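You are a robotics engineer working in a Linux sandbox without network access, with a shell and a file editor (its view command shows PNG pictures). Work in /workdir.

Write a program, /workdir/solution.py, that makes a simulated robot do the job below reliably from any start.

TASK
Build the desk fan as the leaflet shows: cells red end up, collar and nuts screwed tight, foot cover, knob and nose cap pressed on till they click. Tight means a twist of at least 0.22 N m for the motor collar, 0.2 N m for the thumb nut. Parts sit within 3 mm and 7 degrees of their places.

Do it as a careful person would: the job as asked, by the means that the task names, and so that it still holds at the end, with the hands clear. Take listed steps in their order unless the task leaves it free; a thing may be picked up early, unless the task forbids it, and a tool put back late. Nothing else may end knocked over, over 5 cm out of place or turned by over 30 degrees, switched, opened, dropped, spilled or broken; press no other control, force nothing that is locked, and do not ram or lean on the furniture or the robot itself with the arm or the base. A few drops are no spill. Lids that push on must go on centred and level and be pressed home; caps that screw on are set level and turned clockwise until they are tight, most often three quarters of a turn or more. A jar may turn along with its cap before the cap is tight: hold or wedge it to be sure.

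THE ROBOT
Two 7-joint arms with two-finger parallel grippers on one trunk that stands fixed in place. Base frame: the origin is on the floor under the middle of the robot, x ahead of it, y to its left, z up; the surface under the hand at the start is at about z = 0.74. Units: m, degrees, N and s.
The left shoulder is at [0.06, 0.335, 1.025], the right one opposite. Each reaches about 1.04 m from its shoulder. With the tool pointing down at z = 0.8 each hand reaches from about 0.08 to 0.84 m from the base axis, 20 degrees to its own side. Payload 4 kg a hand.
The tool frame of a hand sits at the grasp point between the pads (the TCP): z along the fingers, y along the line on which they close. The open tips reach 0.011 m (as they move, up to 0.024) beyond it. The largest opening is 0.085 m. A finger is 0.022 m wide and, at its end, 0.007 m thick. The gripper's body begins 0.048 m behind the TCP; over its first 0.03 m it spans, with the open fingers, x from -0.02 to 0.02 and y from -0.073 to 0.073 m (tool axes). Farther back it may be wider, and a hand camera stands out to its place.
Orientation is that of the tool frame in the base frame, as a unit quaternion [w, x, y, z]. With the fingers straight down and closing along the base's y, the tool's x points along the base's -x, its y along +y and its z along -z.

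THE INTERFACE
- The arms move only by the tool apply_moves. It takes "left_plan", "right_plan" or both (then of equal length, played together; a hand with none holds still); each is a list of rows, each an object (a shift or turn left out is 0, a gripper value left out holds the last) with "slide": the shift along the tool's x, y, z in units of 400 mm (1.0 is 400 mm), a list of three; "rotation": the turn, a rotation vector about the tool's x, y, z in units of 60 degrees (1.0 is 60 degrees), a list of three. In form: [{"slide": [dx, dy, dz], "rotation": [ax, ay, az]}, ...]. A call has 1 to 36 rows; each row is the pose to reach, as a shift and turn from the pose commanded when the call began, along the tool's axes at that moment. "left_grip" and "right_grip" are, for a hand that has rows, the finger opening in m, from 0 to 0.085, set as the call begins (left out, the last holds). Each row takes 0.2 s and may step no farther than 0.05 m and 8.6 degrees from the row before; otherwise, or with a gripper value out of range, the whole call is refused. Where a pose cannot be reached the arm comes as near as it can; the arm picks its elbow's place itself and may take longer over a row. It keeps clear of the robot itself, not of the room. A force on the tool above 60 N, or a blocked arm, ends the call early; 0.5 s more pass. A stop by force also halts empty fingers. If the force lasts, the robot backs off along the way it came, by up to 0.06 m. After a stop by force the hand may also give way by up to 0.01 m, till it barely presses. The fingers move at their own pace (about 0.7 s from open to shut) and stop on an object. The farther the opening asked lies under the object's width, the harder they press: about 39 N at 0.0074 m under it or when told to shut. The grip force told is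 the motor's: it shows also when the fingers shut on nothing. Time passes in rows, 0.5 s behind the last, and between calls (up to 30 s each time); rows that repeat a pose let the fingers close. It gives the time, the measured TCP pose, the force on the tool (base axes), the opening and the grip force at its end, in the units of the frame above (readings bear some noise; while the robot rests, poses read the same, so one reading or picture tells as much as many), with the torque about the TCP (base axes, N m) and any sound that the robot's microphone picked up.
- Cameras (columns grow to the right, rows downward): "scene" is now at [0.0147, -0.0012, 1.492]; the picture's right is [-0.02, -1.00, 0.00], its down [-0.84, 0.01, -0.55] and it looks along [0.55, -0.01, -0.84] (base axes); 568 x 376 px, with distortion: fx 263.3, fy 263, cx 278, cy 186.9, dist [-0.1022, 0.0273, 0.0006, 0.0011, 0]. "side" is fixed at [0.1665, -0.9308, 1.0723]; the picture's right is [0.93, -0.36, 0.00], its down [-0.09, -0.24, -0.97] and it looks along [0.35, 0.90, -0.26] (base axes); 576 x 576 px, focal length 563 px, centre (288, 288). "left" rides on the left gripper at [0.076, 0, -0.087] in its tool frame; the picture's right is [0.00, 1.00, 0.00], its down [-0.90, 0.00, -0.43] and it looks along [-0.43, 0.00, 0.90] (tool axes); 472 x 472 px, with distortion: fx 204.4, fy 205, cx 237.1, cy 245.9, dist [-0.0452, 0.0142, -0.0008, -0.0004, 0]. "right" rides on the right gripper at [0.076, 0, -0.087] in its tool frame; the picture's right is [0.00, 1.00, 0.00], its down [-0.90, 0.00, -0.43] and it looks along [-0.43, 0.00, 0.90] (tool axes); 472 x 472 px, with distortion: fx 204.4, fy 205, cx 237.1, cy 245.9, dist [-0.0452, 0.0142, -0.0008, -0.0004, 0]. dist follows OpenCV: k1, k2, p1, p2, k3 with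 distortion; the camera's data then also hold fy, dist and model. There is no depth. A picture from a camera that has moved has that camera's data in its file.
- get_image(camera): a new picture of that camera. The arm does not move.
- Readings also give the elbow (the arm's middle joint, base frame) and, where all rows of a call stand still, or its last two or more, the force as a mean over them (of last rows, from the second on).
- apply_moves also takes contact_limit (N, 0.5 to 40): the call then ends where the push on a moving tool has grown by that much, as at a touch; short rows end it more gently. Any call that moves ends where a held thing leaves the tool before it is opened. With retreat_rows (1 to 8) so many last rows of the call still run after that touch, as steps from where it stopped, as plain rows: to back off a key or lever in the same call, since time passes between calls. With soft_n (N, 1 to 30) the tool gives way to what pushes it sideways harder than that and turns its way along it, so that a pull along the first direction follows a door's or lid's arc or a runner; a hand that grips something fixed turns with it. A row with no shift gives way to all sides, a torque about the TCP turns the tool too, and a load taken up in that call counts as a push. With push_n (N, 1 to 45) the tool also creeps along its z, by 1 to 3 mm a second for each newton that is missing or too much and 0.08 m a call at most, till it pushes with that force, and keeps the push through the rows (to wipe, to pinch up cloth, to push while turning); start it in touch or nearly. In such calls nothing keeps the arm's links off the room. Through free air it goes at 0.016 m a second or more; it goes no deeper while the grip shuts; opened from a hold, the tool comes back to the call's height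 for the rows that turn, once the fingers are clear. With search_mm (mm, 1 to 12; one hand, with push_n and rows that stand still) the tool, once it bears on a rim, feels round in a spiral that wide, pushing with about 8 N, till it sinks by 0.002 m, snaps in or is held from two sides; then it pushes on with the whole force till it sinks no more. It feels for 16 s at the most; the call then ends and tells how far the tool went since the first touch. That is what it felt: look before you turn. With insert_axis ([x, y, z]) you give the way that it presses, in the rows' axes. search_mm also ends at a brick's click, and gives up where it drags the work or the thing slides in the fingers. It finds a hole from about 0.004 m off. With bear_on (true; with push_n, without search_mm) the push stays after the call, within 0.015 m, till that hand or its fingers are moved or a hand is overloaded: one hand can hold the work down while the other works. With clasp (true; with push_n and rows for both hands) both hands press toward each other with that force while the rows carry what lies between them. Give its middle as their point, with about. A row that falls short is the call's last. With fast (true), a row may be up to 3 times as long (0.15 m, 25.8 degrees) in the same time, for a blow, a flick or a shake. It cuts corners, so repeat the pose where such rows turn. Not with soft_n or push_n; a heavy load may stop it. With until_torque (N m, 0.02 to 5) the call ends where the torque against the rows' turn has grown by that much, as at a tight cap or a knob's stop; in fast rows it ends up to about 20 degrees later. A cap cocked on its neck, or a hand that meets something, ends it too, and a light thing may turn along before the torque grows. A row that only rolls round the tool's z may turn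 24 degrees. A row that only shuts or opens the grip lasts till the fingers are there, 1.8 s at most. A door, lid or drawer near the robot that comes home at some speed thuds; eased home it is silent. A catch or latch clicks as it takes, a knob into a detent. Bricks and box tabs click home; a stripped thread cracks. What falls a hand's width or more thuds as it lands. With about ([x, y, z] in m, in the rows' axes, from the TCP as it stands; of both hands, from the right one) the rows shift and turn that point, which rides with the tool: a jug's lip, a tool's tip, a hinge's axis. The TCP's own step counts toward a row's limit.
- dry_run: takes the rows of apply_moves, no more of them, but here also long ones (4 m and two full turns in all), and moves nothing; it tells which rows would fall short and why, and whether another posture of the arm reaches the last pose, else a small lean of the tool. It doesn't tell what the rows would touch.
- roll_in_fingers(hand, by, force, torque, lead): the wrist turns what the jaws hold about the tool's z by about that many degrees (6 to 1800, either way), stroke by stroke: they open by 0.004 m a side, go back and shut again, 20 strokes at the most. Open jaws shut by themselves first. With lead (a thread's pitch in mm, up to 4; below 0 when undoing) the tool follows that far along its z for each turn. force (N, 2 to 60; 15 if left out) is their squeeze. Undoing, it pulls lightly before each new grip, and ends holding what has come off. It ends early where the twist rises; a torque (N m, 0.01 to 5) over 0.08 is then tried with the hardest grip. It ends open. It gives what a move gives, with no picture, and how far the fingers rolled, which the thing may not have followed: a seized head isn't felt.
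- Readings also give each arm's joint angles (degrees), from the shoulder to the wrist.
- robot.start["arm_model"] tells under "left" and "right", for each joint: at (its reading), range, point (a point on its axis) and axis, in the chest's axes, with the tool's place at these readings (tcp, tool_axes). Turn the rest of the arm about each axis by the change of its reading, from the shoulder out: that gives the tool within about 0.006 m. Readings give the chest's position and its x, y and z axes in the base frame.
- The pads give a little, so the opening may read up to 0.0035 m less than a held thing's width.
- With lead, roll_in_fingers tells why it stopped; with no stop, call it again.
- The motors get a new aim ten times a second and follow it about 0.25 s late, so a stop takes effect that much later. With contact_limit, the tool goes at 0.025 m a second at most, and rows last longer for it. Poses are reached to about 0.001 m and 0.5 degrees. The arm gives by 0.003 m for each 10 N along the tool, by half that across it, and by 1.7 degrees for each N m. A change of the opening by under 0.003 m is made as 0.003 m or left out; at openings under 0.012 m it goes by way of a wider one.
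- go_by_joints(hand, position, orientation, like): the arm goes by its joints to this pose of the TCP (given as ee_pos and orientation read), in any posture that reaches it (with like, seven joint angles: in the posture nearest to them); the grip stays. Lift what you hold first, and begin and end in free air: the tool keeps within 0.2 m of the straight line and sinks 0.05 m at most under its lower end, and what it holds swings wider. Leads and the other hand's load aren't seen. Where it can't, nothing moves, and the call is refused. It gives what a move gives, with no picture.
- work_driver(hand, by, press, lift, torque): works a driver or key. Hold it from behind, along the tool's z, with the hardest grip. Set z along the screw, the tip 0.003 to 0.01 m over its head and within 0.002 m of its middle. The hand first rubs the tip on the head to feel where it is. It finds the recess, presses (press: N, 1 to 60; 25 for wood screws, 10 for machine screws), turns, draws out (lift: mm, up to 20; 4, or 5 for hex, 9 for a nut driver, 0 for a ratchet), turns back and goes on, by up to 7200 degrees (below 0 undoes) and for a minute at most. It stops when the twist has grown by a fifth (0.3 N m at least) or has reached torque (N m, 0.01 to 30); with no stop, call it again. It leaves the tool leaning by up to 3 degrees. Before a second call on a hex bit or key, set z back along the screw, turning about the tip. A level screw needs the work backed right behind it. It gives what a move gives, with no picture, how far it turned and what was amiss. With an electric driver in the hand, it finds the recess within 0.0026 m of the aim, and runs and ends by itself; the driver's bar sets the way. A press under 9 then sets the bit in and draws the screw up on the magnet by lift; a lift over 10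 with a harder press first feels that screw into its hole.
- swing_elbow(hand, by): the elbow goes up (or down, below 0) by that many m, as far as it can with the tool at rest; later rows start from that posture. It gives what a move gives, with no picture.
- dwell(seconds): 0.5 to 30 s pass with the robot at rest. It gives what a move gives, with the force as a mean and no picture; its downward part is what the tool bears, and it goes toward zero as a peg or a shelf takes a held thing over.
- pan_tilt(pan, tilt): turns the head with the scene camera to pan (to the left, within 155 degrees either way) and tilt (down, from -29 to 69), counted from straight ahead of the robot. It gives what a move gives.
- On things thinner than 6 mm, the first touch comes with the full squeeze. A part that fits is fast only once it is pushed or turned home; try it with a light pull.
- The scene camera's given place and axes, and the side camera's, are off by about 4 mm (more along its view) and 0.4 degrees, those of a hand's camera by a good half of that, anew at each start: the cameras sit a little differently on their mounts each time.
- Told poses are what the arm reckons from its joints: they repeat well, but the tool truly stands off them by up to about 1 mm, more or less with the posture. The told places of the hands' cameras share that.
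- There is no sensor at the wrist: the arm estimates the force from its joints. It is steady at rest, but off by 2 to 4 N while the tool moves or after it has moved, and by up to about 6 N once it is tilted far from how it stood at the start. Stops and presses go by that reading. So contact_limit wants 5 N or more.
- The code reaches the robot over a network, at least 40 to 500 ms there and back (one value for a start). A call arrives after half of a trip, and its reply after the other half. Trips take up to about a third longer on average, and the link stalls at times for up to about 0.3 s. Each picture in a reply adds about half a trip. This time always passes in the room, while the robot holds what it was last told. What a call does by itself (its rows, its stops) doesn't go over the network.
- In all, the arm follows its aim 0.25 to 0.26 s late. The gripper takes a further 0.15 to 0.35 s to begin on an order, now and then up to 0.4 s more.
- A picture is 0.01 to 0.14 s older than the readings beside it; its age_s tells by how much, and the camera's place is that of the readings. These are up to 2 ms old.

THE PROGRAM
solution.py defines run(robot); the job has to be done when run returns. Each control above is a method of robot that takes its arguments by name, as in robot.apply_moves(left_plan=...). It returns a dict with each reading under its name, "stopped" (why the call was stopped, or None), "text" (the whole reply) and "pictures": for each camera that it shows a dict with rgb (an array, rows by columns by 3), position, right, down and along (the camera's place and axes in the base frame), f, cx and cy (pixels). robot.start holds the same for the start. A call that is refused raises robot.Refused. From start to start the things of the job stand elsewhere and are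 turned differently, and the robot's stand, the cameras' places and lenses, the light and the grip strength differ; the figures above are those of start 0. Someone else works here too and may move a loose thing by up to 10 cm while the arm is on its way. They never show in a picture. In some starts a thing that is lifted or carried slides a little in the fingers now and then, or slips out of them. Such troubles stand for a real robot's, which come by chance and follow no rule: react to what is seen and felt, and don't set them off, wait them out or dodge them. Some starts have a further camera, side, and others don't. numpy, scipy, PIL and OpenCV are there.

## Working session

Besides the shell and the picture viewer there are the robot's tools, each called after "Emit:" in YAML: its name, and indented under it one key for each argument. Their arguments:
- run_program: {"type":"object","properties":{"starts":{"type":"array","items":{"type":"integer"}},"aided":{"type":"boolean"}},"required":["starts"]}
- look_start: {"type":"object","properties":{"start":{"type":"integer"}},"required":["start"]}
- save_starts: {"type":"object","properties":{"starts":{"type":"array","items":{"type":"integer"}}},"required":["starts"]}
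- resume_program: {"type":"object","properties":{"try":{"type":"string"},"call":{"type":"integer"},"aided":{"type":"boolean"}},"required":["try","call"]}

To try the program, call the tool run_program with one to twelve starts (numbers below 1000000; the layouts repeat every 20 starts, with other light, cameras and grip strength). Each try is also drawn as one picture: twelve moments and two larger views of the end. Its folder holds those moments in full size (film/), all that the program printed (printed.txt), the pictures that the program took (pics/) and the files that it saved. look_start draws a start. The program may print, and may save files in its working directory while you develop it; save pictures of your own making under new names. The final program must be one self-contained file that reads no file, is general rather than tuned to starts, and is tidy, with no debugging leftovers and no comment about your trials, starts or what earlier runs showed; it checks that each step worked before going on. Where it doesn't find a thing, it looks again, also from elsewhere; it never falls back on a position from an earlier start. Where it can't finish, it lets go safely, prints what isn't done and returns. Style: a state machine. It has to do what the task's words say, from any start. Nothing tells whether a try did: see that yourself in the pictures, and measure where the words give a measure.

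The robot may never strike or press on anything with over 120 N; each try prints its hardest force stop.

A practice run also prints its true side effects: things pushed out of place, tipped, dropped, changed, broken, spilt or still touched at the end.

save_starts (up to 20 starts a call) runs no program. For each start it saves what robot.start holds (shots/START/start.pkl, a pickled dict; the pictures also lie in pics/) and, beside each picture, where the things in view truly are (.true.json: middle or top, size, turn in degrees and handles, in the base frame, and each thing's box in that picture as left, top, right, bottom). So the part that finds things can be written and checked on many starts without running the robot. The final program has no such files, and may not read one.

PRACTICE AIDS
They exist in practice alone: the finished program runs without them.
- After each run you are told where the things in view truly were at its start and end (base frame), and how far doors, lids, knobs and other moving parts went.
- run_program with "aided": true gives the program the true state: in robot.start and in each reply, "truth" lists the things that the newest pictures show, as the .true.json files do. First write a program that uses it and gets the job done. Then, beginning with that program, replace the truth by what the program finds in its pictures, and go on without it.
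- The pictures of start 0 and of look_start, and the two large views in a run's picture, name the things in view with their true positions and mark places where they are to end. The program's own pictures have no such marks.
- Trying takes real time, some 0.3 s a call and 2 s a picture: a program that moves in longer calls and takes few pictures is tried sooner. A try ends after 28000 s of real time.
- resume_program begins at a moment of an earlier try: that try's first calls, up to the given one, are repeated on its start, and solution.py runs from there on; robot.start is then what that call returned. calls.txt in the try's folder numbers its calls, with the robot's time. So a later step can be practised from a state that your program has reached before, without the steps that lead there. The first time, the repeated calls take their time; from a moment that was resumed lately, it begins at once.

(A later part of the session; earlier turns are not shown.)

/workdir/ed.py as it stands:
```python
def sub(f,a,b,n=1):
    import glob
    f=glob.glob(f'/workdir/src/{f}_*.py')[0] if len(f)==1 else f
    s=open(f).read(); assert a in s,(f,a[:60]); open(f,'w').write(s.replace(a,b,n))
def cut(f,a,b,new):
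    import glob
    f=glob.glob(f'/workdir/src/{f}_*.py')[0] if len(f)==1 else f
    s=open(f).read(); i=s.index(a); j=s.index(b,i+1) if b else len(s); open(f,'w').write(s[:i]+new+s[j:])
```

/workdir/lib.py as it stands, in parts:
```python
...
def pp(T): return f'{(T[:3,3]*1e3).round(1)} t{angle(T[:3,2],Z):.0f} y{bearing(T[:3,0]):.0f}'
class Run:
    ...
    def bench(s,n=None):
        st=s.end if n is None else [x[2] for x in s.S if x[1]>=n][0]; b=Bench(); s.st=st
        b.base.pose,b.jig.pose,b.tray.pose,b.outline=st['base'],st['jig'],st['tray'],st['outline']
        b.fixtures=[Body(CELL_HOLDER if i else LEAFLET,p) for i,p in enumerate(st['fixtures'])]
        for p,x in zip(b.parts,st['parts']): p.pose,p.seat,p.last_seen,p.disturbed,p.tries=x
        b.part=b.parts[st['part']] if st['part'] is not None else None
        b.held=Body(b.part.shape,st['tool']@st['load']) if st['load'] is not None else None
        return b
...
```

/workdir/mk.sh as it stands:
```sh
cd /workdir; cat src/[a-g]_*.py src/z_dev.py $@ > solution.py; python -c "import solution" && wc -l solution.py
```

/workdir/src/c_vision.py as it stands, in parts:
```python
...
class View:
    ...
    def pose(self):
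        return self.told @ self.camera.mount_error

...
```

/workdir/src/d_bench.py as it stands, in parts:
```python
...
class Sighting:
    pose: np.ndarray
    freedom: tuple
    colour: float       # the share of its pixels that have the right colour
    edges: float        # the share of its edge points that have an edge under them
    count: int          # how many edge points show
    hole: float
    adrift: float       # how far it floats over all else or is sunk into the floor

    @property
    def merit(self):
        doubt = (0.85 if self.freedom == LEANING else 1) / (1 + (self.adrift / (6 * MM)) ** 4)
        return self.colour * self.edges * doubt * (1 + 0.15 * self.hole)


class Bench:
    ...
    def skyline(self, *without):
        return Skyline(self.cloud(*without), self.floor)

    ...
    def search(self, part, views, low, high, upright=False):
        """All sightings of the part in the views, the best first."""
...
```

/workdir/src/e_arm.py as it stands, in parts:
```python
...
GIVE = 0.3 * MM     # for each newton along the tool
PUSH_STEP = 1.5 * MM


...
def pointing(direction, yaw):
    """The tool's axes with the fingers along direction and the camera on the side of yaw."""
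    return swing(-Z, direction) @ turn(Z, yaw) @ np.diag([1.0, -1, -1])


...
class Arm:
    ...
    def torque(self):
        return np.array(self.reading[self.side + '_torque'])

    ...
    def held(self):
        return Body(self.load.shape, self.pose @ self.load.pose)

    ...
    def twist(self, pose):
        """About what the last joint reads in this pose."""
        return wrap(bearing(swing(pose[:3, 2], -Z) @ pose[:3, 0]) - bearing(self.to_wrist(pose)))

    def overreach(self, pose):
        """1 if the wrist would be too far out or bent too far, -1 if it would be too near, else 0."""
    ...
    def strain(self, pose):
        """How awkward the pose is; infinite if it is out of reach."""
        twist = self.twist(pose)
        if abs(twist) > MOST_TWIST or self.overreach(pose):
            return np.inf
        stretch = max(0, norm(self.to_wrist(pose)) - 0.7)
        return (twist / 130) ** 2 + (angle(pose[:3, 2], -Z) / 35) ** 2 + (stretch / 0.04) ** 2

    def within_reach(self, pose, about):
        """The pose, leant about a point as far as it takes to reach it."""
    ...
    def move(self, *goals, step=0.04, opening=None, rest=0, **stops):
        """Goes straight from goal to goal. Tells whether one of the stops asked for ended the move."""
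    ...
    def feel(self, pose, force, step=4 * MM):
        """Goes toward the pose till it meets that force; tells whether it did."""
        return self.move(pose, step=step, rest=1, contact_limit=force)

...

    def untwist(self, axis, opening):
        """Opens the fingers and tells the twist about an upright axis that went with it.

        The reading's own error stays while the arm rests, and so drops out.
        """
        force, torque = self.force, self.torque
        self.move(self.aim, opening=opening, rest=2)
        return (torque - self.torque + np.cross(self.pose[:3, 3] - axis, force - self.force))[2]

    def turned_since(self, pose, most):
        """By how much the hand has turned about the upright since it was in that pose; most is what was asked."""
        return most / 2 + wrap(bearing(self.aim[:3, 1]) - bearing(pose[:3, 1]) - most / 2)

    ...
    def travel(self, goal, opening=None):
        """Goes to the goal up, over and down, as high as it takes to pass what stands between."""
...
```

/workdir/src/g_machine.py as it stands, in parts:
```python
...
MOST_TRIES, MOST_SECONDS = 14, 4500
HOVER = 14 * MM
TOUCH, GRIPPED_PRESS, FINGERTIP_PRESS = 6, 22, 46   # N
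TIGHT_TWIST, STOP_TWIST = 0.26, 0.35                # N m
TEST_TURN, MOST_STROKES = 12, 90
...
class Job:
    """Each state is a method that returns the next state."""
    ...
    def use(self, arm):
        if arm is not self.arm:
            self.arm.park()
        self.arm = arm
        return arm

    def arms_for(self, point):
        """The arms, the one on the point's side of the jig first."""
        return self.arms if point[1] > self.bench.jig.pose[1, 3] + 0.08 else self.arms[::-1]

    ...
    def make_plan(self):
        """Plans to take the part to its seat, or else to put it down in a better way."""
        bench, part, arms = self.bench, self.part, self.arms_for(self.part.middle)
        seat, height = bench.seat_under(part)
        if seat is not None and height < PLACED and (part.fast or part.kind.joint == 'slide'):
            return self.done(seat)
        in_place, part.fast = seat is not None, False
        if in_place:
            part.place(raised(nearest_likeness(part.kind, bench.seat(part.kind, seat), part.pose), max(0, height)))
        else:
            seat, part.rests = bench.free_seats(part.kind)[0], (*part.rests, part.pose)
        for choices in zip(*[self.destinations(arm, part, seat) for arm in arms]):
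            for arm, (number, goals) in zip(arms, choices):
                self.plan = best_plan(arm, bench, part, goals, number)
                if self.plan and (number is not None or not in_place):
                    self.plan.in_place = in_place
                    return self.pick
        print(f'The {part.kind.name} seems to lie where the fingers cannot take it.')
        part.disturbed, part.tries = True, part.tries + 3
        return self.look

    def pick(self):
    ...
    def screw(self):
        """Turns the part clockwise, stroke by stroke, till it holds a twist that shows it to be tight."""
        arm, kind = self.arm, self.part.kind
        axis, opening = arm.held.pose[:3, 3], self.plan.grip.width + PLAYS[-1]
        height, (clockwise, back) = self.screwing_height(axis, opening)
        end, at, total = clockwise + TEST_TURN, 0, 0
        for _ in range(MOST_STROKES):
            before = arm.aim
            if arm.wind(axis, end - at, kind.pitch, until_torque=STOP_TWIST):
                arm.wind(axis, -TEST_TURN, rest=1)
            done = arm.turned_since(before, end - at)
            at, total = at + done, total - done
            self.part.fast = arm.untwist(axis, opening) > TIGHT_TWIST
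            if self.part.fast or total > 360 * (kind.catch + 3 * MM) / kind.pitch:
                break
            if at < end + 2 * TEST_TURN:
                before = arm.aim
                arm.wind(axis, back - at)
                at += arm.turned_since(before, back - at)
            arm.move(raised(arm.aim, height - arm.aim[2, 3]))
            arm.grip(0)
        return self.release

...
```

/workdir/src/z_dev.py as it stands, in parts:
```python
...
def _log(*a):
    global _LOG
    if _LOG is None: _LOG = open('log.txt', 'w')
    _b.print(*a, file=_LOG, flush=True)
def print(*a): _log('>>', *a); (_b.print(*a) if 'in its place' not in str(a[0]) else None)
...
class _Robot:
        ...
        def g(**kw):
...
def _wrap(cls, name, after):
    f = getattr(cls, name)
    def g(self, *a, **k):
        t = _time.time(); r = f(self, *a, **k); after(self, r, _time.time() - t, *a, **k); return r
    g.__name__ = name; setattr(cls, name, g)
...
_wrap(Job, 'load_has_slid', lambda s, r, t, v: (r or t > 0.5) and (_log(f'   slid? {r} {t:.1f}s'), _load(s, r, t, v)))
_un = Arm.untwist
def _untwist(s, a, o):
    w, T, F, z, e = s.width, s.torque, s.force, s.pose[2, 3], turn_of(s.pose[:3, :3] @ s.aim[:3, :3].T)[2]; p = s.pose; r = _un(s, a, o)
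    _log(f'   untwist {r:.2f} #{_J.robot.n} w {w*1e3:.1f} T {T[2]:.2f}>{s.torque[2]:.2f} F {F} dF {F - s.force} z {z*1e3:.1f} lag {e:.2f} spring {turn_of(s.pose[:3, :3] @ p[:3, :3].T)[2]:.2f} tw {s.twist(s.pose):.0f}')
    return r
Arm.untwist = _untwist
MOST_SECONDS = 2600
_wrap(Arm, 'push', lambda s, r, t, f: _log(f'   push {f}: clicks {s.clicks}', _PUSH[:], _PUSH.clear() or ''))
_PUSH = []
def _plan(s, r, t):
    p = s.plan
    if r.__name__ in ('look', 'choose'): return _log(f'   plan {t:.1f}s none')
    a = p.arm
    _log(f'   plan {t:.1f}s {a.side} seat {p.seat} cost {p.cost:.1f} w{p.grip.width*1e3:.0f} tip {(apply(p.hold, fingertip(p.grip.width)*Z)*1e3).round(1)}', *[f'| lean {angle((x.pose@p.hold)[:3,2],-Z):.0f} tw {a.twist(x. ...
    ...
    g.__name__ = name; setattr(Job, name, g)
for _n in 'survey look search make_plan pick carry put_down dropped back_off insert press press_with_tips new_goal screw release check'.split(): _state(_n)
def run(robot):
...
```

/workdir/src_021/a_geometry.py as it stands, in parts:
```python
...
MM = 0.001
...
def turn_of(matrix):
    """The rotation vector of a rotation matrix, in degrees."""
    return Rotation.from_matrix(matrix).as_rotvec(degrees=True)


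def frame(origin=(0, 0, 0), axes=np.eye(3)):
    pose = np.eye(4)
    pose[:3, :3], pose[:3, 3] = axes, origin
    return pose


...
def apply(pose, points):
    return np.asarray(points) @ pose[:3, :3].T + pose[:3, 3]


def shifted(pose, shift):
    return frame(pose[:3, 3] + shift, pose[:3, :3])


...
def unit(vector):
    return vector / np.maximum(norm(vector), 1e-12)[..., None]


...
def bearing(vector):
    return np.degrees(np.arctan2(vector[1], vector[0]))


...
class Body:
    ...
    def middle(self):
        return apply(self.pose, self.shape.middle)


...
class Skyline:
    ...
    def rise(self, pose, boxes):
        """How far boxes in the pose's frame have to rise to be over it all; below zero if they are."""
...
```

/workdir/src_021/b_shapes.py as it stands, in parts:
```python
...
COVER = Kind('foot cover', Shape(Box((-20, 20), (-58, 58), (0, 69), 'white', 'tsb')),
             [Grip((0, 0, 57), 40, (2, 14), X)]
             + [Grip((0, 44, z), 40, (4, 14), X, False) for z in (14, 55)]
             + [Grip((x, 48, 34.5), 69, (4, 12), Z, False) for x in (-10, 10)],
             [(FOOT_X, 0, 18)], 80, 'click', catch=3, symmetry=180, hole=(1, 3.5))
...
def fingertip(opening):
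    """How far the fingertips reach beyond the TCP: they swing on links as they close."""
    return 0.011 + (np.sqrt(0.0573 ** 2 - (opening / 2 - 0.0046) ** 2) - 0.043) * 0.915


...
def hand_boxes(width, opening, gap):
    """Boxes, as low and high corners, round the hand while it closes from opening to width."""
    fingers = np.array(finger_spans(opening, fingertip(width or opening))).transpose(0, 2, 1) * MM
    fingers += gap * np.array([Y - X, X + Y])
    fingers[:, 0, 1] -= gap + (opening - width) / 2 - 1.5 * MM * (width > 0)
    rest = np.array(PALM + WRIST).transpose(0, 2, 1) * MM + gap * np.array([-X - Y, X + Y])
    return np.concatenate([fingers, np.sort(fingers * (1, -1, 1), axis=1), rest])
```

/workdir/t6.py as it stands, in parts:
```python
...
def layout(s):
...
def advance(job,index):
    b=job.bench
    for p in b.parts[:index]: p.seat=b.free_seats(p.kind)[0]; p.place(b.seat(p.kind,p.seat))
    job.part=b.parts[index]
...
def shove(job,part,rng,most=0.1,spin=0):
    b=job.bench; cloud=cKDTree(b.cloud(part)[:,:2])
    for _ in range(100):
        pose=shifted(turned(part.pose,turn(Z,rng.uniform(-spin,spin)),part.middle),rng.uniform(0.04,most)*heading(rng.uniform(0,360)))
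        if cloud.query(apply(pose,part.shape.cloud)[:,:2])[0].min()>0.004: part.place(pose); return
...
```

Emit:
run_program:
  starts: [4,8,9,11,15,16]
  aided: true

```text
start 4: the program ran to its end; ended at 964 s after 334 calls; force stops 0; side effects: none; picture: runs/022_start4/film.png
truly, at the start (base frame, m): desk fan motor middle [0.586, -0.273, 0.772], turned -98.0 degrees; blue cell middle [0.639, -0.414, 0.776], turned -91.0 degrees; blue cell middle [0.632, -0.482, 0.776], turned -99.0 degrees; speed switch middle [0.647, -0.349, 0.784], turned -97.0 degrees; white fan rotor middle [0.396, 0.082, 0.75], turned 20.0 degrees; fan drum middle [0.659, 0.116, 0.768], turned 19.0 degrees; front guard middle [0.457, 0.277, 0.747], turned 88.0 degrees; orange bush middle [0.512, -0.266, 0.748], turned -94.0 degrees; orange bush middle [0.508, -0.33, 0.748], turned -92.0 degrees; orange bush middle [0.5, -0.397, 0.748], turned -97.0 degrees; orange bush middle [0.49, -0.467, 0.748], turned -97.0 degrees; motor collar middle [0.654, -0.277, 0.751], turned -97.0 degrees; foot cover middle [0.769, 0.304, 0.76], turned 110.0 degrees; speed knob middle [0.569, -0.405, 0.751], turned -102.0 degrees; nose cap middle [0.578, -0.342, 0.75], turned -91.0 degrees; thumb nut middle [0.445, -0.259, 0.75], turned -91.0 degrees
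truly, at the end (base frame, m): desk fan motor middle [0.61, -0.09, 0.778], turned -82.0 degrees; blue cell middle [0.639, -0.414, 0.776], turned -91.0 degrees; blue cell middle [0.632, -0.482, 0.776], turned -99.0 degrees; speed switch middle [0.647, -0.349, 0.784], turned -97.0 degrees; white fan rotor middle [0.396, 0.082, 0.75], turned 20.0 degrees; fan drum middle [0.611, -0.09, 0.786], turned 0.0 degrees; front guard middle [0.611, -0.09, 0.821], turned 90.0 degrees; orange bush middle [0.512, -0.266, 0.748], turned -94.0 degrees; orange bush middle [0.508, -0.33, 0.748], turned -92.0 degrees; orange bush middle [0.67, -0.031, 0.821], turned -52.0 degrees; orange bush middle [0.551, -0.03, 0.821], turned -51.0 degrees; motor collar middle [0.61, -0.09, 0.767], turned -132.0 degrees; foot cover middle [0.769, 0.304, 0.76], turned 110.0 degrees; speed knob middle [0.569, -0.405, 0.751], turned -102.0 degrees; nose cap middle [0.578, -0.342, 0.75], turned -91.0 degrees; thumb nut middle [0.67, -0.031, 0.831], turned -92.0 degrees
Not done: speed switch, cell, cell, foot cover, speed knob, rotor, nose cap, bush, bush, thumb nut, thumb nut
real 1589s

start 8: the program ran to its end; ended at 840 s after 333 calls; force stops 0; side effects: none; picture: runs/022_start8/film.png
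truly, at the start (base frame, m): desk fan motor middle [0.612, -0.373, 0.772], turned -101.0 degrees; blue cell middle [0.659, -0.516, 0.776], turned -93.0 degrees; blue cell middle [0.649, -0.583, 0.776], turned -102.0 degrees; speed switch middle [0.67, -0.451, 0.784], turned -100.0 degrees; white fan rotor middle [0.484, 0.046, 0.75], turned 107.0 degrees; fan drum middle [0.662, 0.102, 0.768], turned -100.0 degrees; front guard middle [0.456, 0.26, 0.747], turned 16.0 degrees; orange bush middle [0.539, -0.363, 0.748], turned -96.0 degrees; orange bush middle [0.532, -0.426, 0.748], turned -95.0 degrees; orange bush middle [0.521, -0.493, 0.748], turned -99.0 degrees; orange bush middle [0.508, -0.562, 0.748], turned -99.0 degrees; motor collar middle [0.68, -0.38, 0.751], turned -100.0 degrees; foot cover middle [0.718, 0.262, 0.76], turned -10.0 degrees; speed knob middle [0.59, -0.504, 0.751], turned -104.0 degrees; nose cap middle [0.601, -0.441, 0.75], turned -94.0 degrees; thumb nut middle [0.472, -0.353, 0.75], turned -93.0 degrees
truly, at the end (base frame, m): desk fan motor middle [0.61, -0.14, 0.778], turned -88.0 degrees; blue cell middle [0.659, -0.516, 0.776], turned -93.0 degrees; blue cell middle [0.649, -0.583, 0.776], turned -102.0 degrees; speed switch middle [0.67, -0.451, 0.784], turned -100.0 degrees; white fan rotor middle [0.484, 0.046, 0.75], turned 107.0 degrees; fan drum middle [0.61, -0.141, 0.786], turned -90.0 degrees; front guard middle [0.61, -0.14, 0.821], turned 0.0 degrees; orange bush middle [0.539, -0.363, 0.748], turned -96.0 degrees; orange bush middle [0.551, -0.081, 0.821], turned -50.0 degrees; orange bush middle [0.521, -0.493, 0.748], turned -99.0 degrees; orange bush middle [0.67, -0.081, 0.821], turned -32.0 degrees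; motor collar middle [0.61, -0.14, 0.771], turned -57.0 degrees; foot cover middle [0.718, 0.262, 0.76], turned -10.0 degrees; speed knob middle [0.59, -0.504, 0.751], turned -104.0 degrees; nose cap middle [0.601, -0.441, 0.75], turned -94.0 degrees; thumb nut middle [0.472, -0.353, 0.75], turned -93.0 degrees
Not done: speed switch, cell, cell, foot cover, speed knob, rotor, nose cap, bush, bush, thumb nut, thumb nut
real 1485s

start 9: the program ran to its end; ended at 880 s after 345 calls; force stops 0; side effects: none; picture: runs/022_start9/film.png
truly, at the start (base frame, m): desk fan motor middle [0.533, -0.402, 0.772], turned -81.0 degrees; blue cell middle [0.627, -0.521, 0.776], turned -73.0 degrees; blue cell middle [0.64, -0.588, 0.776], turned -82.0 degrees; speed switch middle [0.615, -0.456, 0.784], turned -80.0 degrees; white fan rotor middle [0.439, 0.015, 0.75], turned 11.0 degrees; fan drum middle [0.623, 0.013, 0.768], turned -86.0 degrees; front guard middle [0.514, 0.203, 0.747], turned 95.0 degrees; orange bush middle [0.462, -0.418, 0.748], turned -76.0 degrees; orange bush middle [0.477, -0.48, 0.748], turned -75.0 degrees; orange bush middle [0.489, -0.546, 0.748], turned -79.0 degrees; orange bush middle [0.501, -0.616, 0.748], turned -79.0 degrees; motor collar middle [0.6, -0.386, 0.751], turned -80.0 degrees; foot cover middle [0.714, 0.179, 0.76], turned -48.0 degrees; speed knob middle [0.557, -0.533, 0.751], turned -84.0 degrees; nose cap middle [0.547, -0.47, 0.75], turned -74.0 degrees; thumb nut middle [0.395, -0.431, 0.75], turned -73.0 degrees
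truly, at the end (base frame, m): desk fan motor middle [0.56, -0.191, 0.778], turned -51.0 degrees; blue cell middle [0.627, -0.521, 0.776], turned -73.0 degrees; blue cell middle [0.64, -0.588, 0.776], turned -82.0 degrees; speed switch middle [0.615, -0.456, 0.784], turned -80.0 degrees; white fan rotor middle [0.439, 0.015, 0.75], turned 11.0 degrees; fan drum middle [0.56, -0.19, 0.786], turned -91.0 degrees; front guard middle [0.56, -0.19, 0.821], turned 0.0 degrees; orange bush middle [0.462, -0.418, 0.748], turned -76.0 degrees; orange bush middle [0.477, -0.48, 0.748], turned -75.0 degrees; orange bush middle [0.62, -0.132, 0.821], turned -36.0 degrees; orange bush middle [0.501, -0.13, 0.821], turned -21.0 degrees; motor collar middle [0.56, -0.19, 0.767], turned -55.0 degrees; foot cover middle [0.714, 0.179, 0.76], turned -48.0 degrees; speed knob middle [0.557, -0.533, 0.751], turned -84.0 degrees; nose cap middle [0.547, -0.47, 0.75], turned -74.0 degrees; thumb nut middle [0.395, -0.431, 0.75], turned -73.0 degrees
Not done: speed switch, cell, cell, foot cover, speed knob, rotor, nose cap, bush, bush, thumb nut, thumb nut
real 1384s

start 11: the program ran to its end; ended at 1087 s after 402 calls; force stops 0; side effects: none; picture: runs/022_start11/film.png
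truly, at the start (base frame, m): desk fan motor middle [0.653, -0.165, 0.772], turned -100.0 degrees; blue cell middle [0.703, -0.307, 0.776], turned -92.0 degrees; blue cell middle [0.694, -0.375, 0.776], turned -101.0 degrees; speed switch middle [0.713, -0.242, 0.784], turned -99.0 degrees; white fan rotor middle [0.495, 0.209, 0.75], turned 2.0 degrees; fan drum middle [0.709, 0.208, 0.768], turned -85.0 degrees; front guard middle [0.596, 0.381, 0.747], turned -91.0 degrees; orange bush middle [0.581, -0.155, 0.748], turned -95.0 degrees; orange bush middle [0.574, -0.219, 0.748], turned -94.0 degrees; orange bush middle [0.564, -0.286, 0.748], turned -98.0 degrees; orange bush middle [0.552, -0.356, 0.748], turned -98.0 degrees; motor collar middle [0.721, -0.171, 0.751], turned -99.0 degrees; foot cover middle [0.875, 0.366, 0.76], turned -132.0 degrees; speed knob middle [0.633, -0.296, 0.751], turned -104.0 degrees; nose cap middle [0.644, -0.233, 0.75], turned -93.0 degrees; thumb nut middle [0.513, -0.147, 0.75], turned -92.0 degrees
truly, at the end (base frame, m): desk fan motor middle [0.66, 0.01, 0.778], turned -86.0 degrees; blue cell middle [0.703, -0.307, 0.776], turned -92.0 degrees; blue cell middle [0.694, -0.375, 0.776], turned -101.0 degrees; speed switch middle [0.713, -0.242, 0.784], turned -99.0 degrees; white fan rotor middle [0.495, 0.209, 0.75], turned 2.0 degrees; fan drum middle [0.66, 0.01, 0.786], turned -91.0 degrees; front guard middle [0.66, 0.009, 0.821], turned -91.0 degrees; orange bush middle [0.601, 0.069, 0.821], turned -91.0 degrees; orange bush middle [0.574, -0.219, 0.748], turned -94.0 degrees; orange bush middle [0.72, 0.068, 0.821], turned -70.0 degrees; orange bush middle [0.552, -0.356, 0.748], turned -98.0 degrees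; motor collar middle [0.66, 0.01, 0.767], turned -133.0 degrees; foot cover middle [0.875, 0.366, 0.76], turned -132.0 degrees; speed knob middle [0.633, -0.296, 0.751], turned -104.0 degrees; nose cap middle [0.644, -0.233, 0.75], turned -93.0 degrees; thumb nut middle [0.513, -0.147, 0.75], turned -92.0 degrees
Not done: speed switch, cell, cell, foot cover, speed knob, rotor, nose cap, bush, bush, thumb nut, thumb nut
real 1873s

start 15: the program ran to its end; ended at 1196 s after 474 calls; force stops 0; side effects: none; picture: runs/022_start15/film.png
truly, at the start (base frame, m): desk fan motor middle [0.713, -0.236, 0.772], turned -80.0 degrees; blue cell middle [0.808, -0.354, 0.776], turned -73.0 degrees; blue cell middle [0.822, -0.42, 0.776], turned -81.0 degrees; speed switch middle [0.795, -0.289, 0.784], turned -79.0 degrees; white fan rotor middle [0.583, 0.147, 0.75], turned -92.0 degrees; fan drum middle [0.775, 0.174, 0.768], turned -88.0 degrees; front guard middle [0.564, 0.317, 0.747], turned -97.0 degrees; orange bush middle [0.641, -0.253, 0.748], turned -76.0 degrees; orange bush middle [0.657, -0.314, 0.748], turned -74.0 degrees; orange bush middle [0.67, -0.381, 0.748], turned -78.0 degrees; orange bush middle [0.683, -0.45, 0.748], turned -78.0 degrees; motor collar middle [0.779, -0.219, 0.751], turned -79.0 degrees; foot cover middle [0.751, 0.347, 0.76], turned 61.0 degrees; speed knob middle [0.738, -0.367, 0.751], turned -84.0 degrees; nose cap middle [0.727, -0.304, 0.75], turned -73.0 degrees; thumb nut middle [0.575, -0.267, 0.75], turned -73.0 degrees
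truly, at the end (base frame, m): desk fan motor middle [0.711, -0.04, 0.778], turned -84.0 degrees; blue cell middle [0.808, -0.354, 0.776], turned -73.0 degrees; blue cell middle [0.822, -0.42, 0.776], turned -81.0 degrees; speed switch middle [0.795, -0.289, 0.784], turned -79.0 degrees; white fan rotor middle [0.583, 0.147, 0.75], turned -92.0 degrees; fan drum middle [0.711, -0.041, 0.786], turned -90.0 degrees; front guard middle [0.71, -0.041, 0.821], turned -90.0 degrees; orange bush middle [0.652, 0.019, 0.821], turned -61.0 degrees; orange bush middle [0.657, -0.314, 0.748], turned -74.0 degrees; orange bush middle [0.67, -0.381, 0.748], turned -78.0 degrees; orange bush middle [0.771, 0.019, 0.821], turned -30.0 degrees; motor collar middle [0.71, -0.04, 0.767], turned -131.0 degrees; foot cover middle [0.751, 0.347, 0.76], turned 61.0 degrees; speed knob middle [0.738, -0.367, 0.751], turned -84.0 degrees; nose cap middle [0.727, -0.304, 0.75], turned -73.0 degrees; thumb nut middle [0.77, 0.019, 0.831], turned -71.0 degrees
Not done: speed switch, cell, cell, foot cover, speed knob, rotor, nose cap, bush, bush, thumb nut, thumb nut
real 2209s

start 16: the program ran to its end; ended at 861 s after 324 calls; force stops 0; side effects: none; picture: runs/022_start16/film.png
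truly, at the start (base frame, m): desk fan motor middle [0.641, -0.377, 0.772], turned -98.0 degrees; blue cell middle [0.696, -0.518, 0.776], turned -90.0 degrees; blue cell middle [0.689, -0.586, 0.776], turned -99.0 degrees; speed switch middle [0.703, -0.453, 0.784], turned -97.0 degrees; white fan rotor middle [0.519, 0.005, 0.75], turned -85.0 degrees; fan drum middle [0.688, 0.009, 0.768], turned -91.0 degrees; front guard middle [0.559, 0.194, 0.747], turned -12.0 degrees; orange bush middle [0.568, -0.371, 0.748], turned -93.0 degrees; orange bush middle [0.564, -0.435, 0.748], turned -92.0 degrees; orange bush middle [0.557, -0.502, 0.748], turned -96.0 degrees; orange bush middle [0.547, -0.572, 0.748], turned -96.0 degrees; motor collar middle [0.71, -0.381, 0.751], turned -97.0 degrees; foot cover middle [0.742, 0.163, 0.76], turned -162.0 degrees; speed knob middle [0.626, -0.509, 0.751], turned -102.0 degrees; nose cap middle [0.634, -0.446, 0.75], turned -91.0 degrees; thumb nut middle [0.501, -0.364, 0.75], turned -90.0 degrees
truly, at the end (base frame, m): desk fan motor middle [0.66, -0.19, 0.778], turned -82.0 degrees; blue cell middle [0.696, -0.518, 0.776], turned -90.0 degrees; blue cell middle [0.689, -0.586, 0.776], turned -99.0 degrees; speed switch middle [0.703, -0.453, 0.784], turned -97.0 degrees; white fan rotor middle [0.519, 0.005, 0.75], turned -85.0 degrees; fan drum middle [0.661, -0.191, 0.786], turned -90.0 degrees; front guard middle [0.661, -0.191, 0.821], turned 0.0 degrees; orange bush middle [0.568, -0.371, 0.748], turned -93.0 degrees; orange bush middle [0.564, -0.435, 0.748], turned -92.0 degrees; orange bush middle [0.72, -0.131, 0.821], turned -63.0 degrees; orange bush middle [0.602, -0.131, 0.821], turned -47.0 degrees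; motor collar middle [0.66, -0.19, 0.767], turned -129.0 degrees; foot cover middle [0.742, 0.163, 0.76], turned -162.0 degrees; speed knob middle [0.626, -0.509, 0.751], turned -102.0 degrees; nose cap middle [0.634, -0.446, 0.75], turned -91.0 degrees; thumb nut middle [0.501, -0.364, 0.75], turned -90.0 degrees
Not done: speed switch, cell, cell, foot cover, speed knob, rotor, nose cap, bush, bush, thumb nut, thumb nut
real 1489s
```

```bash
cd /workdir && cat > tw.py <<'EOF'
import sys,re,glob
for f in sorted(glob.glob(f'runs/{sys.argv[1]}*/log.txt')):
    print('==',f.split('/')[1]); cur=None; stop=False
    for l in open(f):
        if l.startswith('SCREW'): cur=[l.split('#')[0][6:]+'#'+l.split('#')[1].split()[0]+' '+l[l.index('gap'):].strip()+':']
        elif cur is not None and 'until_torque' in l and 'grew' in l: stop=True
        elif cur is not None and l.startswith('   untwist'): cur.append(('*' if stop else '')+'%d'%round(100*float(l.split()[1]))); stop=False
        elif cur is not None and (l.startswith('   check') or l.startswith('>> B') or l.startswith('DROP')):
            m=re.search(r'off \[(.*?)\]',l); print(' ',*cur,'|',l.split()[1],m and m.group(1).split()[2],(re.findall(r'z \[.*\]',l) or [''])[0]); cur=None
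EOF
python tw.py 022
```

```text
== 022_start11
  motor collar #88 gap 5.5: 4 3 1 0 *34 | choose 0.1 z [0.76, 0.775]
  thumb nut #219 gap 5.4: 2 -1 1 -8 -2 -3 -3 -6 *55 | choose 0.7 z [0.744, 0.757]
  thumb nut #282 gap 5.6: 0 -1 -3 -1 1 2 -2 0 7 -7 3 1 -3 21 2 3 -4 0 14 -1 -6 4 *30 | choose 0.3 z [0.744, 0.757]
== 022_start15
  motor collar #75 gap 5.5: 1 -9 2 1 3 1 6 -14 -1 *55 | choose -0.7 z [0.76, 0.775]
  thumb nut #246 gap 5.4: -19 0 0 2 14 -3 -1 -6 *8 *34 | choose 0.4 z [0.744, 0.757]
  thumb nut #314 gap 5.5: 1 5 3 -4 3 2 3 11 6 1 14 -8 17 -11 -29 6 1 -9 2 -6 16 -4 -11 -4 -3 23 10 *-6 -1 2 *29 | choose 0.5 z [0.825, 0.838]
== 022_start16
  motor collar #75 gap 6.1: -8 19 -9 25 *34 | choose 0.5 z [0.76, 0.775]
  thumb nut #203 gap 5.6: 3 14 2 24 -11 -2 -7 14 *38 | choose 1. z [0.744, 0.757]
  thumb nut #269 gap 4.8: -8 0 -2 0 4 21 6 -4 *24 *38 | choose 0.9 z [0.744, 0.757]
== 022_start4
  motor collar #77 gap 5.4: 1 -2 2 1 *77 | choose -0.3 z [0.76, 0.775]
  thumb nut #208 gap 5.7: 3 -1 4 7 2 2 -10 8 *37 | choose 0.8 z [0.744, 0.757]
  thumb nut #274 gap 5.3: 4 0 -2 1 -2 0 *0 2 4 *22 *36 | choose 0.9 z [0.825, 0.838]
== 022_start8
  motor collar #75 gap 5.7: 11 31 | choose 2.9 z [0.763, 0.778]
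  thumb nut #187 gap 5.1: -1 -3 -11 -17 2 -2 *-1 4 -2 *24 *19 *34 | choose 0. z [0.744, 0.757]
  thumb nut #268 gap 5.1: -1 *-1 *-1 -2 -1 *8 8 -2 7 -1 -1 *31 | choose -0.5 z [0.744, 0.757]
== 022_start9
  motor collar #75 gap 5.7: 0 -3 -1 -4 *15 *102 | choose -0.2 z [0.76, 0.775]
  thumb nut #207 gap 5.7: 2 19 28 | look -0. z [0.744, 0.757]
  thumb nut #241 gap 3.9: 0 -4 -3 -4 -3 -2 *40 | choose 0.6 z [0.744, 0.757]
  thumb nut #295 gap 5.2: 0 -3 -14 2 8 9 3 -8 *37 | choose 0.4 z [0.744, 0.757]
```

```bash
cd /workdir && grep -A16 '^INSERT motor collar' runs/022_start8/log.txt | cut -c1-200 | head -24; grep -h -E 'swing|^>>' runs/022_*/log.txt | grep -v 'in its place' | cut -c1-150 | head -20
```

```text
INSERT motor collar #73 t=212 r=338 
      #75 4 {'contact_limit': 6} [ 612.  -139.2  790. ] w 0.0476 F [-0.1, -0.9, 2.0] T [-0.27, 0.13, 0.14]  row 3: the force on the tool changed by as much as was asked
SCREW motor collar #75 t=215 r=342 gap 5.7
   untwist 0.11 #77 w 47.6 T -0.01>-0.13 F [-4.8 -2.   1.4] dF [-4.4 -1.3 -0.6] z 789.4 lag 0.00 spring 0.00 tw -128
   untwist 0.31 #82 w 47.6 T 0.21>-0.10 F [-2.3  0.7  2.4] dF [-2.4  3.5  1.9] z 782.5 lag 0.16 spring -0.09 tw -128
RELEASE motor collar #82 t=241 r=382 gap -1.5
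CHECK motor collar #83 t=242 r=383 
      swing {'hand': 'right', 'by': 0.017956713599804303} None [26.6, 52.9, 15.6, 74.9, -15.9, 54.6, -116.3]
>> The motor collar is in its place.
   check choose [ 611.1 -139.6  763.7] t0.5 y75 c0.71 e0.72 n289 h0 m0.43 off [-0.4  0.1  2.9] TRUTH d=[ 1.5  0.3 -3.2] tilt 0 yaw -57.0 z [0.763, 0.778]
LOOK drum #89 t=253 r=391 
   locate drum [661.6 100.8 739.4] t0.0 y80 c0.89 e0.80 n1244 h0 m0.71 TRUTH d=[-0.4 -1.2 -0.6] tilt 0 yaw -100.0 z [0.74, 0.796]
MAKE_PLAN drum #94 t=265 r=398 
   plan 0.5s left seat 0 cost 0.1 w5 tip [ 69.  -22.6  34.4] | lean 8 tw -11 op 19 fall 0.0 c 0.1 [661.6 100.8 739.4] t0.0 y80 | lean 8 tw 22 op 19 fall 0.0 c 0.1 [ 611.5 -139.7  758.3] t0.0 y90
PICK drum #94 t=265 r=399 
   still True [661.5 100.8 739.5] t0.1 y80 c0.85 e0.76 n578 h0 m0.65 TRUTH d=[-0.5 -1.2 -0.5] tilt 0 yaw -100.0 z [0.74, 0.796]
      #97 7 {'contact_limit': 8} [693.4 166.5 798. ] w 0.0188 F [1.0, -2.5, 0.5] T [0.21, 0.28, -0.01]  
      swing {'hand': 'left', 'by': 0.01554532164969638} None [55.1, 58.5, 17.5, 56.8, 4.7, 66.0, -98.7]
      swing {'hand': 'left', 'by': 0.03326092250712748} None [2.8, 59.7, -15.5, 54.9, -6.4, 67.0, 100.4]
      swing {'hand': 'left', 'by': 0.06567604223624478} None [54.4, 52.4, 16.2, 63.2, 7.4, 66.8, -102.1]
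      swing {'hand': 'left', 'by': 0.04232411046070367} None [-4.1, 53.4, -15.3, 61.9, -7.9, 67.1, 103.1]
      swing {'hand': 'right', 'by': 0.058966280676705035} None [3.5, 60.3, -19.3, 54.5, -2.9, 67.1, 98.7]
      swing {'hand': 'right', 'by': 0.025346956323790942} None [57.9, 58.7, 19.2, 56.6, 3.3, 66.2, -98.2]
>> Not done: speed switch, cell, cell, foot cover, speed knob, rotor, nose cap, bush, bush, thumb nut, thumb nut
>> real 1873s
      swing {'hand': 'left', 'by': 0.016679447565901853} None [9.2, 72.3, -19.2, 26.3, -1.1, 82.1, 95.8]
      swing {'hand': 'right', 'by': 0.04757050733228525} None [-0.5, 63.5, -18.8, 46.9, -2.6, 71.4, 97.9]
      swing {'hand': 'right', 'by': 0.021237437255013647} None [51.1, 61.8, 19.9, 49.8, 2.5, 69.9, -97.1]
>> Not done: speed switch, cell, cell, foot cover, speed knob, rotor, nose cap, bush, bush, thumb nut, thumb nut
>> real 2209s
      swing {'hand': 'left', 'by': 0.012458904365566507} None [20.1, 73.2, -19.1, 24.2, -3.3, 78.1, 98.6]
      swing {'hand': 'right', 'by': 0.07354230850443247} None [-15.7, 50.0, -13.5, 76.1, -10.6, 56.5, 107.2]
      swing {'hand': 'right', 'by': 0.049423060067238817} None [44.2, 49.2, 16.0, 77.4, 8.6, 55.8, -104.5]
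      swing {'hand': 'left', 'by': 0.021925015575506468} None [56.9, 65.3, 22.0, 43.5, 4.1, 53.0, -52.9]
>> Not done: speed switch, cell, cell, foot cover, speed knob, rotor, nose cap, bush, bush, thumb nut, thumb nut
>> real 1489s
      swing {'hand': 'left', 'by': 0.020975674839117026} None [13.5, 60.5, -15.5, 51.3, -6.5, 69.6, 100.5]
```

```bash
cd /workdir && cat > tw2.py <<'EOF'
import sys,re,glob,numpy as np
R=[]
for f in sorted(glob.glob(f'runs/{sys.argv[1]}*/log.txt')):
    stop=False; L=open(f).read().split('\n')
    for i,l in enumerate(L):
        if l.startswith('SCREW'): kind=l.split()[1]
        if 'until_torque' in l and 'grew' in l: stop=int(re.search(r'row (\d+)',l).group(1)),int(l.split()[1])
        if l.startswith('   untwist'):
            m=re.match(r'   untwist (\S+) #(\d+) w (\S+) T (\S+)>(\S+) F \[(.*?)\] dF \[(.*?)\] z (\S+) lag (\S+) spring (\S+) tw (\S+)',l); g=m.groups()
            R.append(dict(run=f.split('/')[1][4:],kind=kind,u=float(g[0]),n=int(g[1]),w=float(g[2]),T0=float(g[3]),T1=float(g[4]),dF=np.array(g[6].split(),float),lag=float(g[8]),sp=float(g[9]),tw=float(g[10]),stop=stop,last=L[i+1].startswith('RELEASE'))); stop=False
if __name__=='__main__':
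    for r in R:
        if r['stop'] or abs(r['u'])>.13: print(r['run'],r['kind'],r['n'],'u %.2f T %.2f>%.2f w %.1f lag %.2f sp %.2f tw %.0f'%(r['u'],r['T0'],r['T1'],r['w'],r['lag'],r['sp'],r['tw']),r['dF'],r['stop'] or '','LAST' if r['last'] else '')
    F=[r for r in R if not r['stop']]
    print(len(F),'free: u sd %.3f; sp sd %.3f'%(np.std([r['u'] for r in F]),np.std([r['sp'] for r in F])),'corr',np.corrcoef([r['u'] for r in F],[r['sp'] for r in F])[0,1])
EOF
python tw2.py 022
```

```text
start11 motor 111 u 0.34 T 0.37>0.03 w 47.7 lag 1.48 sp -0.81 tw -50 [-0.5  1.  -0.1] (23, 32) LAST
start11 thumb 262 u 0.55 T 0.47>-0.08 w 23.2 lag 0.86 sp -0.62 tw -90 [-1.6  2.1 -0.1] (27, 32) LAST
start11 thumb 349 u 0.21 T -0.20>-0.40 w 24.9 lag 0.05 sp 0.46 tw -53 [-1.7 -2.9 -0.3]  
start11 thumb 374 u 0.14 T -0.12>-0.26 w 24.9 lag 0.17 sp 0.00 tw -53 [-1.  -0.9  1.8]  
start11 thumb 395 u 0.30 T 0.04>-0.26 w 23.9 lag 1.09 sp -0.56 tw -42 [ 2.9  0.  -1.9] (22, 26) LAST
start15 motor 112 u -0.14 T -0.16>-0.02 w 46.7 lag 0.07 sp 0.00 tw -35 [-2.1  0.1  1.1]  
start15 motor 123 u 0.55 T 0.52>-0.03 w 47.5 lag 0.81 sp -1.03 tw -26 [ 2.5 -2.8 -0.2] (26, 30) LAST
start15 thumb 248 u -0.19 T -0.07>0.12 w 23.2 lag -0.11 sp 0.00 tw -125 [-2.1  4.  -0.8]  
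start15 thumb 268 u 0.14 T 0.11>-0.03 w 24.8 lag -0.28 sp 0.16 tw -125 [1.2 0.7 1.7]  
start15 thumb 289 u 0.08 T 0.16>0.08 w 23.2 lag 0.84 sp -0.62 tw -72 [-0.3 -0.6 -0.7] (25, 32) 
start15 thumb 294 u 0.34 T 0.17>-0.17 w 23.2 lag 0.99 sp -0.83 tw -100 [-0.6 -0.5  0. ] (3, 7) LAST
start15 thumb 366 u 0.14 T -0.03>-0.16 w 23.2 lag -0.11 sp 0.00 tw -38 [-4.6 -3.1 -0.2]  
start15 thumb 376 u 0.17 T 0.08>-0.08 w 24.8 lag 0.27 sp 0.00 tw -38 [-5.3 -2.   1. ]  
start15 thumb 386 u -0.29 T -0.16>0.14 w 24.5 lag 0.09 sp -0.00 tw -38 [-3.4 -1.8  1.2]  
start15 thumb 416 u 0.16 T -0.11>-0.26 w 24.0 lag 0.07 sp -0.11 tw -38 [-5.1 -2.   0.4]  
start15 thumb 441 u 0.23 T 0.19>-0.02 w 23.2 lag -0.07 sp 0.00 tw -38 [-3.2 -3.6 -0.7]  
start15 thumb 452 u -0.06 T -0.28>-0.22 w 24.8 lag -0.09 sp 0.00 tw 7 [0.2 0.4 0.3] (8, 20) 
start15 thumb 467 u 0.29 T 0.09>-0.20 w 24.5 lag 0.57 sp -0.48 tw 4 [0.3 0.  0.1] (8, 20) LAST
start16 motor 82 u 0.19 T 0.17>-0.02 w 47.7 lag -0.16 sp 0.00 tw -126 [-2.  -5.5  0.7]  
start16 motor 92 u 0.25 T 0.16>-0.09 w 47.7 lag -0.06 sp 0.00 tw -126 [ 1.2 -4.7  0.6]  
start16 motor 98 u 0.34 T 0.50>0.16 w 46.5 lag 1.22 sp -0.58 tw -37 [-0.1 -0.3 -0.3] (22, 32) LAST
start16 thumb 210 u 0.14 T 0.02>-0.12 w 23.2 lag 0.13 sp 0.00 tw -126 [-3.   1.6  0.5]  
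start16 thumb 220 u 0.24 T 0.14>-0.11 w 23.2 lag -0.28 sp 0.32 tw -126 [-4.  -1.3 -0.3]  
start16 thumb 240 u 0.14 T 0.03>-0.11 w 23.2 lag -0.19 sp 0.32 tw -126 [-2.3  1.1 -0.6]  
start16 thumb 246 u 0.38 T 0.31>-0.07 w 23.2 lag 1.18 sp -0.58 tw -46 [0.8 0.3 0.1] (22, 32) LAST
start16 thumb 296 u 0.21 T 0.14>-0.07 w 24.8 lag -0.07 sp 0.25 tw -127 [-2.9  0.3 -0.6]  
start16 thumb 312 u 0.24 T 0.19>-0.05 w 23.2 lag 0.39 sp -0.51 tw -70 [ 0.1 -0.7  0.2] (25, 32) 
start16 thumb 317 u 0.38 T 0.50>0.12 w 23.2 lag 0.83 sp -0.64 tw -95 [ 0.5 -2.7 -0.3] (3, 7) LAST
start4 motor 100 u 0.77 T 0.68>-0.09 w 46.5 lag 2.15 sp -1.78 tw -54 [0.9 0.4 1. ] (24, 32) LAST
start4 thumb 251 u 0.37 T 0.19>-0.18 w 22.8 lag 0.98 sp -0.67 tw -89 [-0.9 -2.4  0.6] (27, 32) LAST
start4 thumb 307 u 0.00 T 0.01>0.01 w 24.3 lag -0.08 sp 0.00 tw 81 [ 0.1 -0.4 -0.2] (7, 32) 
start4 thumb 322 u 0.22 T 0.06>-0.16 w 24.9 lag 0.62 sp -0.36 tw -70 [-0.4 -1.4  0.9] (25, 32) 
start4 thumb 327 u 0.36 T 0.35>-0.01 w 23.1 lag 1.12 sp -0.57 tw -97 [ 0.8 -2.7  0.8] (3, 7) LAST
start8 motor 82 u 0.31 T 0.21>-0.10 w 47.6 lag 0.16 sp -0.09 tw -128 [-2.4  3.5  1.9]  LAST
start8 thumb 204 u -0.17 T -0.15>0.02 w 23.2 lag -0.42 sp 0.00 tw -126 [-1.3  0.5  4. ]  
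start8 thumb 220 u -0.01 T -0.02>-0.01 w 24.0 lag -0.16 sp 0.14 tw -55 [-0.1 -0.3  0.3] (23, 32) 
start8 thumb 235 u 0.24 T 0.16>-0.08 w 24.8 lag 0.83 sp -0.11 tw -44 [ 0.3 -2.2  0.4] (22, 32) 
start8 thumb 240 u 0.19 T 0.24>0.05 w 24.8 lag 0.57 sp -0.11 tw -65 [ 1.2 -0.2  0.1] (3, 10) 
start8 thumb 245 u 0.34 T 0.29>-0.05 w 23.2 lag 1.28 sp -0.73 tw -98 [ 0.2 -0.2 -0.5] (4, 8) LAST
start8 thumb 276 u -0.01 T -0.20>-0.19 w 23.2 lag -0.09 sp 0.00 tw 67 [ 0.2 -0.2  0.1] (9, 32) 
start8 thumb 281 u -0.01 T -0.06>-0.05 w 23.2 lag 0.10 sp 0.00 tw 24 [-0.1  0.1 -0.1] (5, 24) 
start8 thumb 296 u 0.08 T 0.07>-0.01 w 24.4 lag 0.38 sp -0.26 tw 108 [1.2 1.  0. ] (3, 32) 
start8 thumb 326 u 0.31 T 0.25>-0.06 w 23.2 lag 1.04 sp -0.51 tw -73 [-0.4 -0.3  0.7] (25, 32) LAST
start9 motor 98 u 0.15 T 0.25>0.10 w 46.3 lag 1.37 sp -0.83 tw -46 [0.8 1.  0.4] (23, 32) 
start9 motor 103 u 1.02 T 1.07>0.05 w 46.3 lag 2.50 sp -2.11 tw -58 [ 0.2 -0.8 -0.3] (2, 10) LAST
start9 thumb 214 u 0.19 T 0.25>0.06 w 24.8 lag -0.16 sp 0.00 tw -127 [-2.9 -0.9  1.6]  
start9 thumb 219 u 0.28 T 0.37>0.09 w 24.8 lag -0.32 sp 0.48 tw -127 [-1.9 -1.8  0.2]  LAST
start9 thumb 274 u 0.40 T 0.56>0.16 w 24.8 lag 1.14 sp -0.57 tw 60 [0.1 0.  0.1] (9, 32) LAST
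start9 thumb 307 u -0.14 T 0.16>0.30 w 23.9 lag -0.02 sp 0.00 tw -126 [-1.2 -0.6 -0.3]  
start9 thumb 338 u 0.37 T 0.49>0.12 w 23.2 lag 0.75 sp -0.62 tw -73 [0.2 0.8 0.8] (25, 32) LAST
159 free: u sd 0.084; sp sd 0.126 corr 0.19043927776330322
```

```bash
cd /workdir && python - <<'EOF'
exec(open('/workdir/ed.py').read())
cut('e',"    def untwist(self, axis, opening):","    def turned_since",'''    def untwist(self, opening):
        """Opens the fingers and tells the clockwise twist that they held.

        It shows more clearly than in the torque readings in how far the wrist has given way and springs back.
        """
        bent = self.pose[:3, :3]
        self.move(self.aim, opening=opening, rest=2)
        given, sprung = (turn_of(bent @ pose[:3, :3].T)[2] for pose in (self.aim, self.pose))
        return min(given - WRIST_PLAY, sprung) / WRIST_GIVE

''')
cut('e',"    @property\n    def torque(self):","    @property\n    def held","")
sub('e',"PUSH_STEP = 1.5 * MM\n","WRIST_GIVE, WRIST_PLAY = 1.7, 0.25  # degrees: for each N m, and from friction alone\nPUSH_STEP = 1.5 * MM\n")
sub('g',"arm.untwist(axis, opening) > TIGHT_TWIST","arm.untwist(opening) > TIGHT_TWIST")
sub('g',"TIGHT_TWIST, STOP_TWIST = 0.26, 0.35 ","TIGHT_TWIST, STOP_TWIST = 0.27, 0.35 ")
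sub('g','''        part.disturbed, part.tries = True, part.tries + 3
        return self.look
''','''        part.disturbed, part.tries = True, part.tries + 2
        return self.look if in_place else self.rake

    def rake(self):
        """If the part lies too far out, draws it toward the arm with the closed fingertips behind it."""
        part = self.part
        arm = self.use(self.arms_for(part.middle)[0])
        outward = unit((part.middle - arm.shoulder) * (1 - Z))
        tip = part.middle + outward * (((apply(part.pose, part.shape.cloud) - part.middle) @ outward).max() + 0.035)
        upright = frame(tip + (fingertip(0) + 3 * MM) * Z, pointing(-Z, bearing(outward)))
        tool = arm.within_reach(upright, tip)
        if arm.overreach(upright) <= 0 or self.bench.skyline().rise(tool, hand_boxes(0, 0, 3 * MM)) > 0:
            return self.look
        arm.travel(tool, 0)
        arm.feel(shifted(tool, -RAKE * outward), 10)
        return self.back_off
''')
sub('g',"HOVER = 14 * MM\n","HOVER, RAKE = 14 * MM, 0.075\n")
z='/workdir/src/z_dev.py'
cut(z,"_un = Arm.untwist","_wrap(Arm, 'push'",'''_un = Arm.untwist
def _untwist(s, o):
    w, T, F, z, e = s.width, s.reading[s.side + '_torque'], s.force, s.pose[2, 3], turn_of(s.pose[:3, :3] @ s.aim[:3, :3].T)[2]; p = s.pose; r = _un(s, o)
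    _log(f'   untwist {r:.2f} #{_J.robot.n} w {w*1e3:.1f} T {T[2]:.2f}>{s.reading[s.side + "_torque"][2]:.2f} F {F} dF {F - s.force} z {z*1e3:.1f} lag {e:.2f} spring {turn_of(s.pose[:3, :3] @ p[:3, :3].T)[2]:.2f} tw {s.twist(s.pose):.0f}')
    return r
Arm.untwist = _untwist
MOST_SECONDS = 3200
''')
sub(z,"'survey look search","'survey look rake search")
sub(z,"if r.__name__ in ('look', 'choose')","if r.__name__ in ('look', 'choose', 'rake')")
EOF
cat > /tmp/x.py <<'EOF'
_mp = Job.make_plan
def _mp2(self):
    if self.part.kind is COVER and self.part.tries == 1 and self.part.middle[0] > 0.85: self.part.disturbed = True; return self.rake
    return _mp(self)
_mp2.__name__ = 'make_plan'; Job.make_plan = _mp2
EOF
sh mk.sh /tmp/x.py; cat > t9.py <<'EOF'
exec(open('t6.py').read().split("if __name__")[0])
for s,seed in ((11,0),(6,1),(11,1),(16,1),(10,2),(14,2),(11,3),(17,3)):
    job=layout(s); advance(job,5); rng=np.random.default_rng(seed*100+s)
    if seed: shove(job,job.part,rng,spin=180)
    for a in job.arms: a.park=lambda:None; a.travel=lambda t,o,a=a: builtins.print('  travel',pp(t),a.twist(t),a.strain(t)); a.feel=lambda t,f: builtins.print('  feel',pp(t))
    builtins.print(s,seed,job.part.middle,job.rake().__name__)
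EOF
python t9.py
```

```text
1995 solution.py
  travel [959.3 369.2 781.8] t144 y2 0.0 1.2615298219067825
  feel [884.3 366.4 781.8] t144 y2
11 0 [0.88 0.37 0.76] back_off
  travel [862.3 301.8 785.9] t164 y-2 0.0 0.4608161383102478
  feel [787.4 304.9 785.9] t164 y-2
6 1 [0.8  0.3  0.76] back_off
  travel [894.8 366.8 785. ] t158 y2 0.0 0.670465176115433
  feel [819.9 363.9 785. ] t158 y2
11 1 [0.82 0.36 0.76] back_off
  travel [891.4 123.1 784.2] t154 y-14 0.0 0.8895685139344893
  feel [818.7 141.6 784.2] t154 y-14
16 1 [0.83 0.14 0.76] back_off
  travel [893.  283.5 785. ] t158 y-4 0.0 0.6493266572141045
  feel [818.1 288.1 785. ] t158 y-4
10 2 [0.83 0.29 0.76] back_off
14 2 [0.94 0.25 0.76] look
  travel [900.2 306.2 784.6] t156 y-2 0.0 0.6314520581444392
  feel [825.2 308.8 784.6] t156 y-2
11 3 [0.83 0.31 0.76] back_off
  travel [872.1 341.4 785.6] t162 y0 0.0 0.48065519908713883
  feel [797.1 340.8 785.6] t162 y0
17 3 [0.8  0.34 0.76] back_off
```

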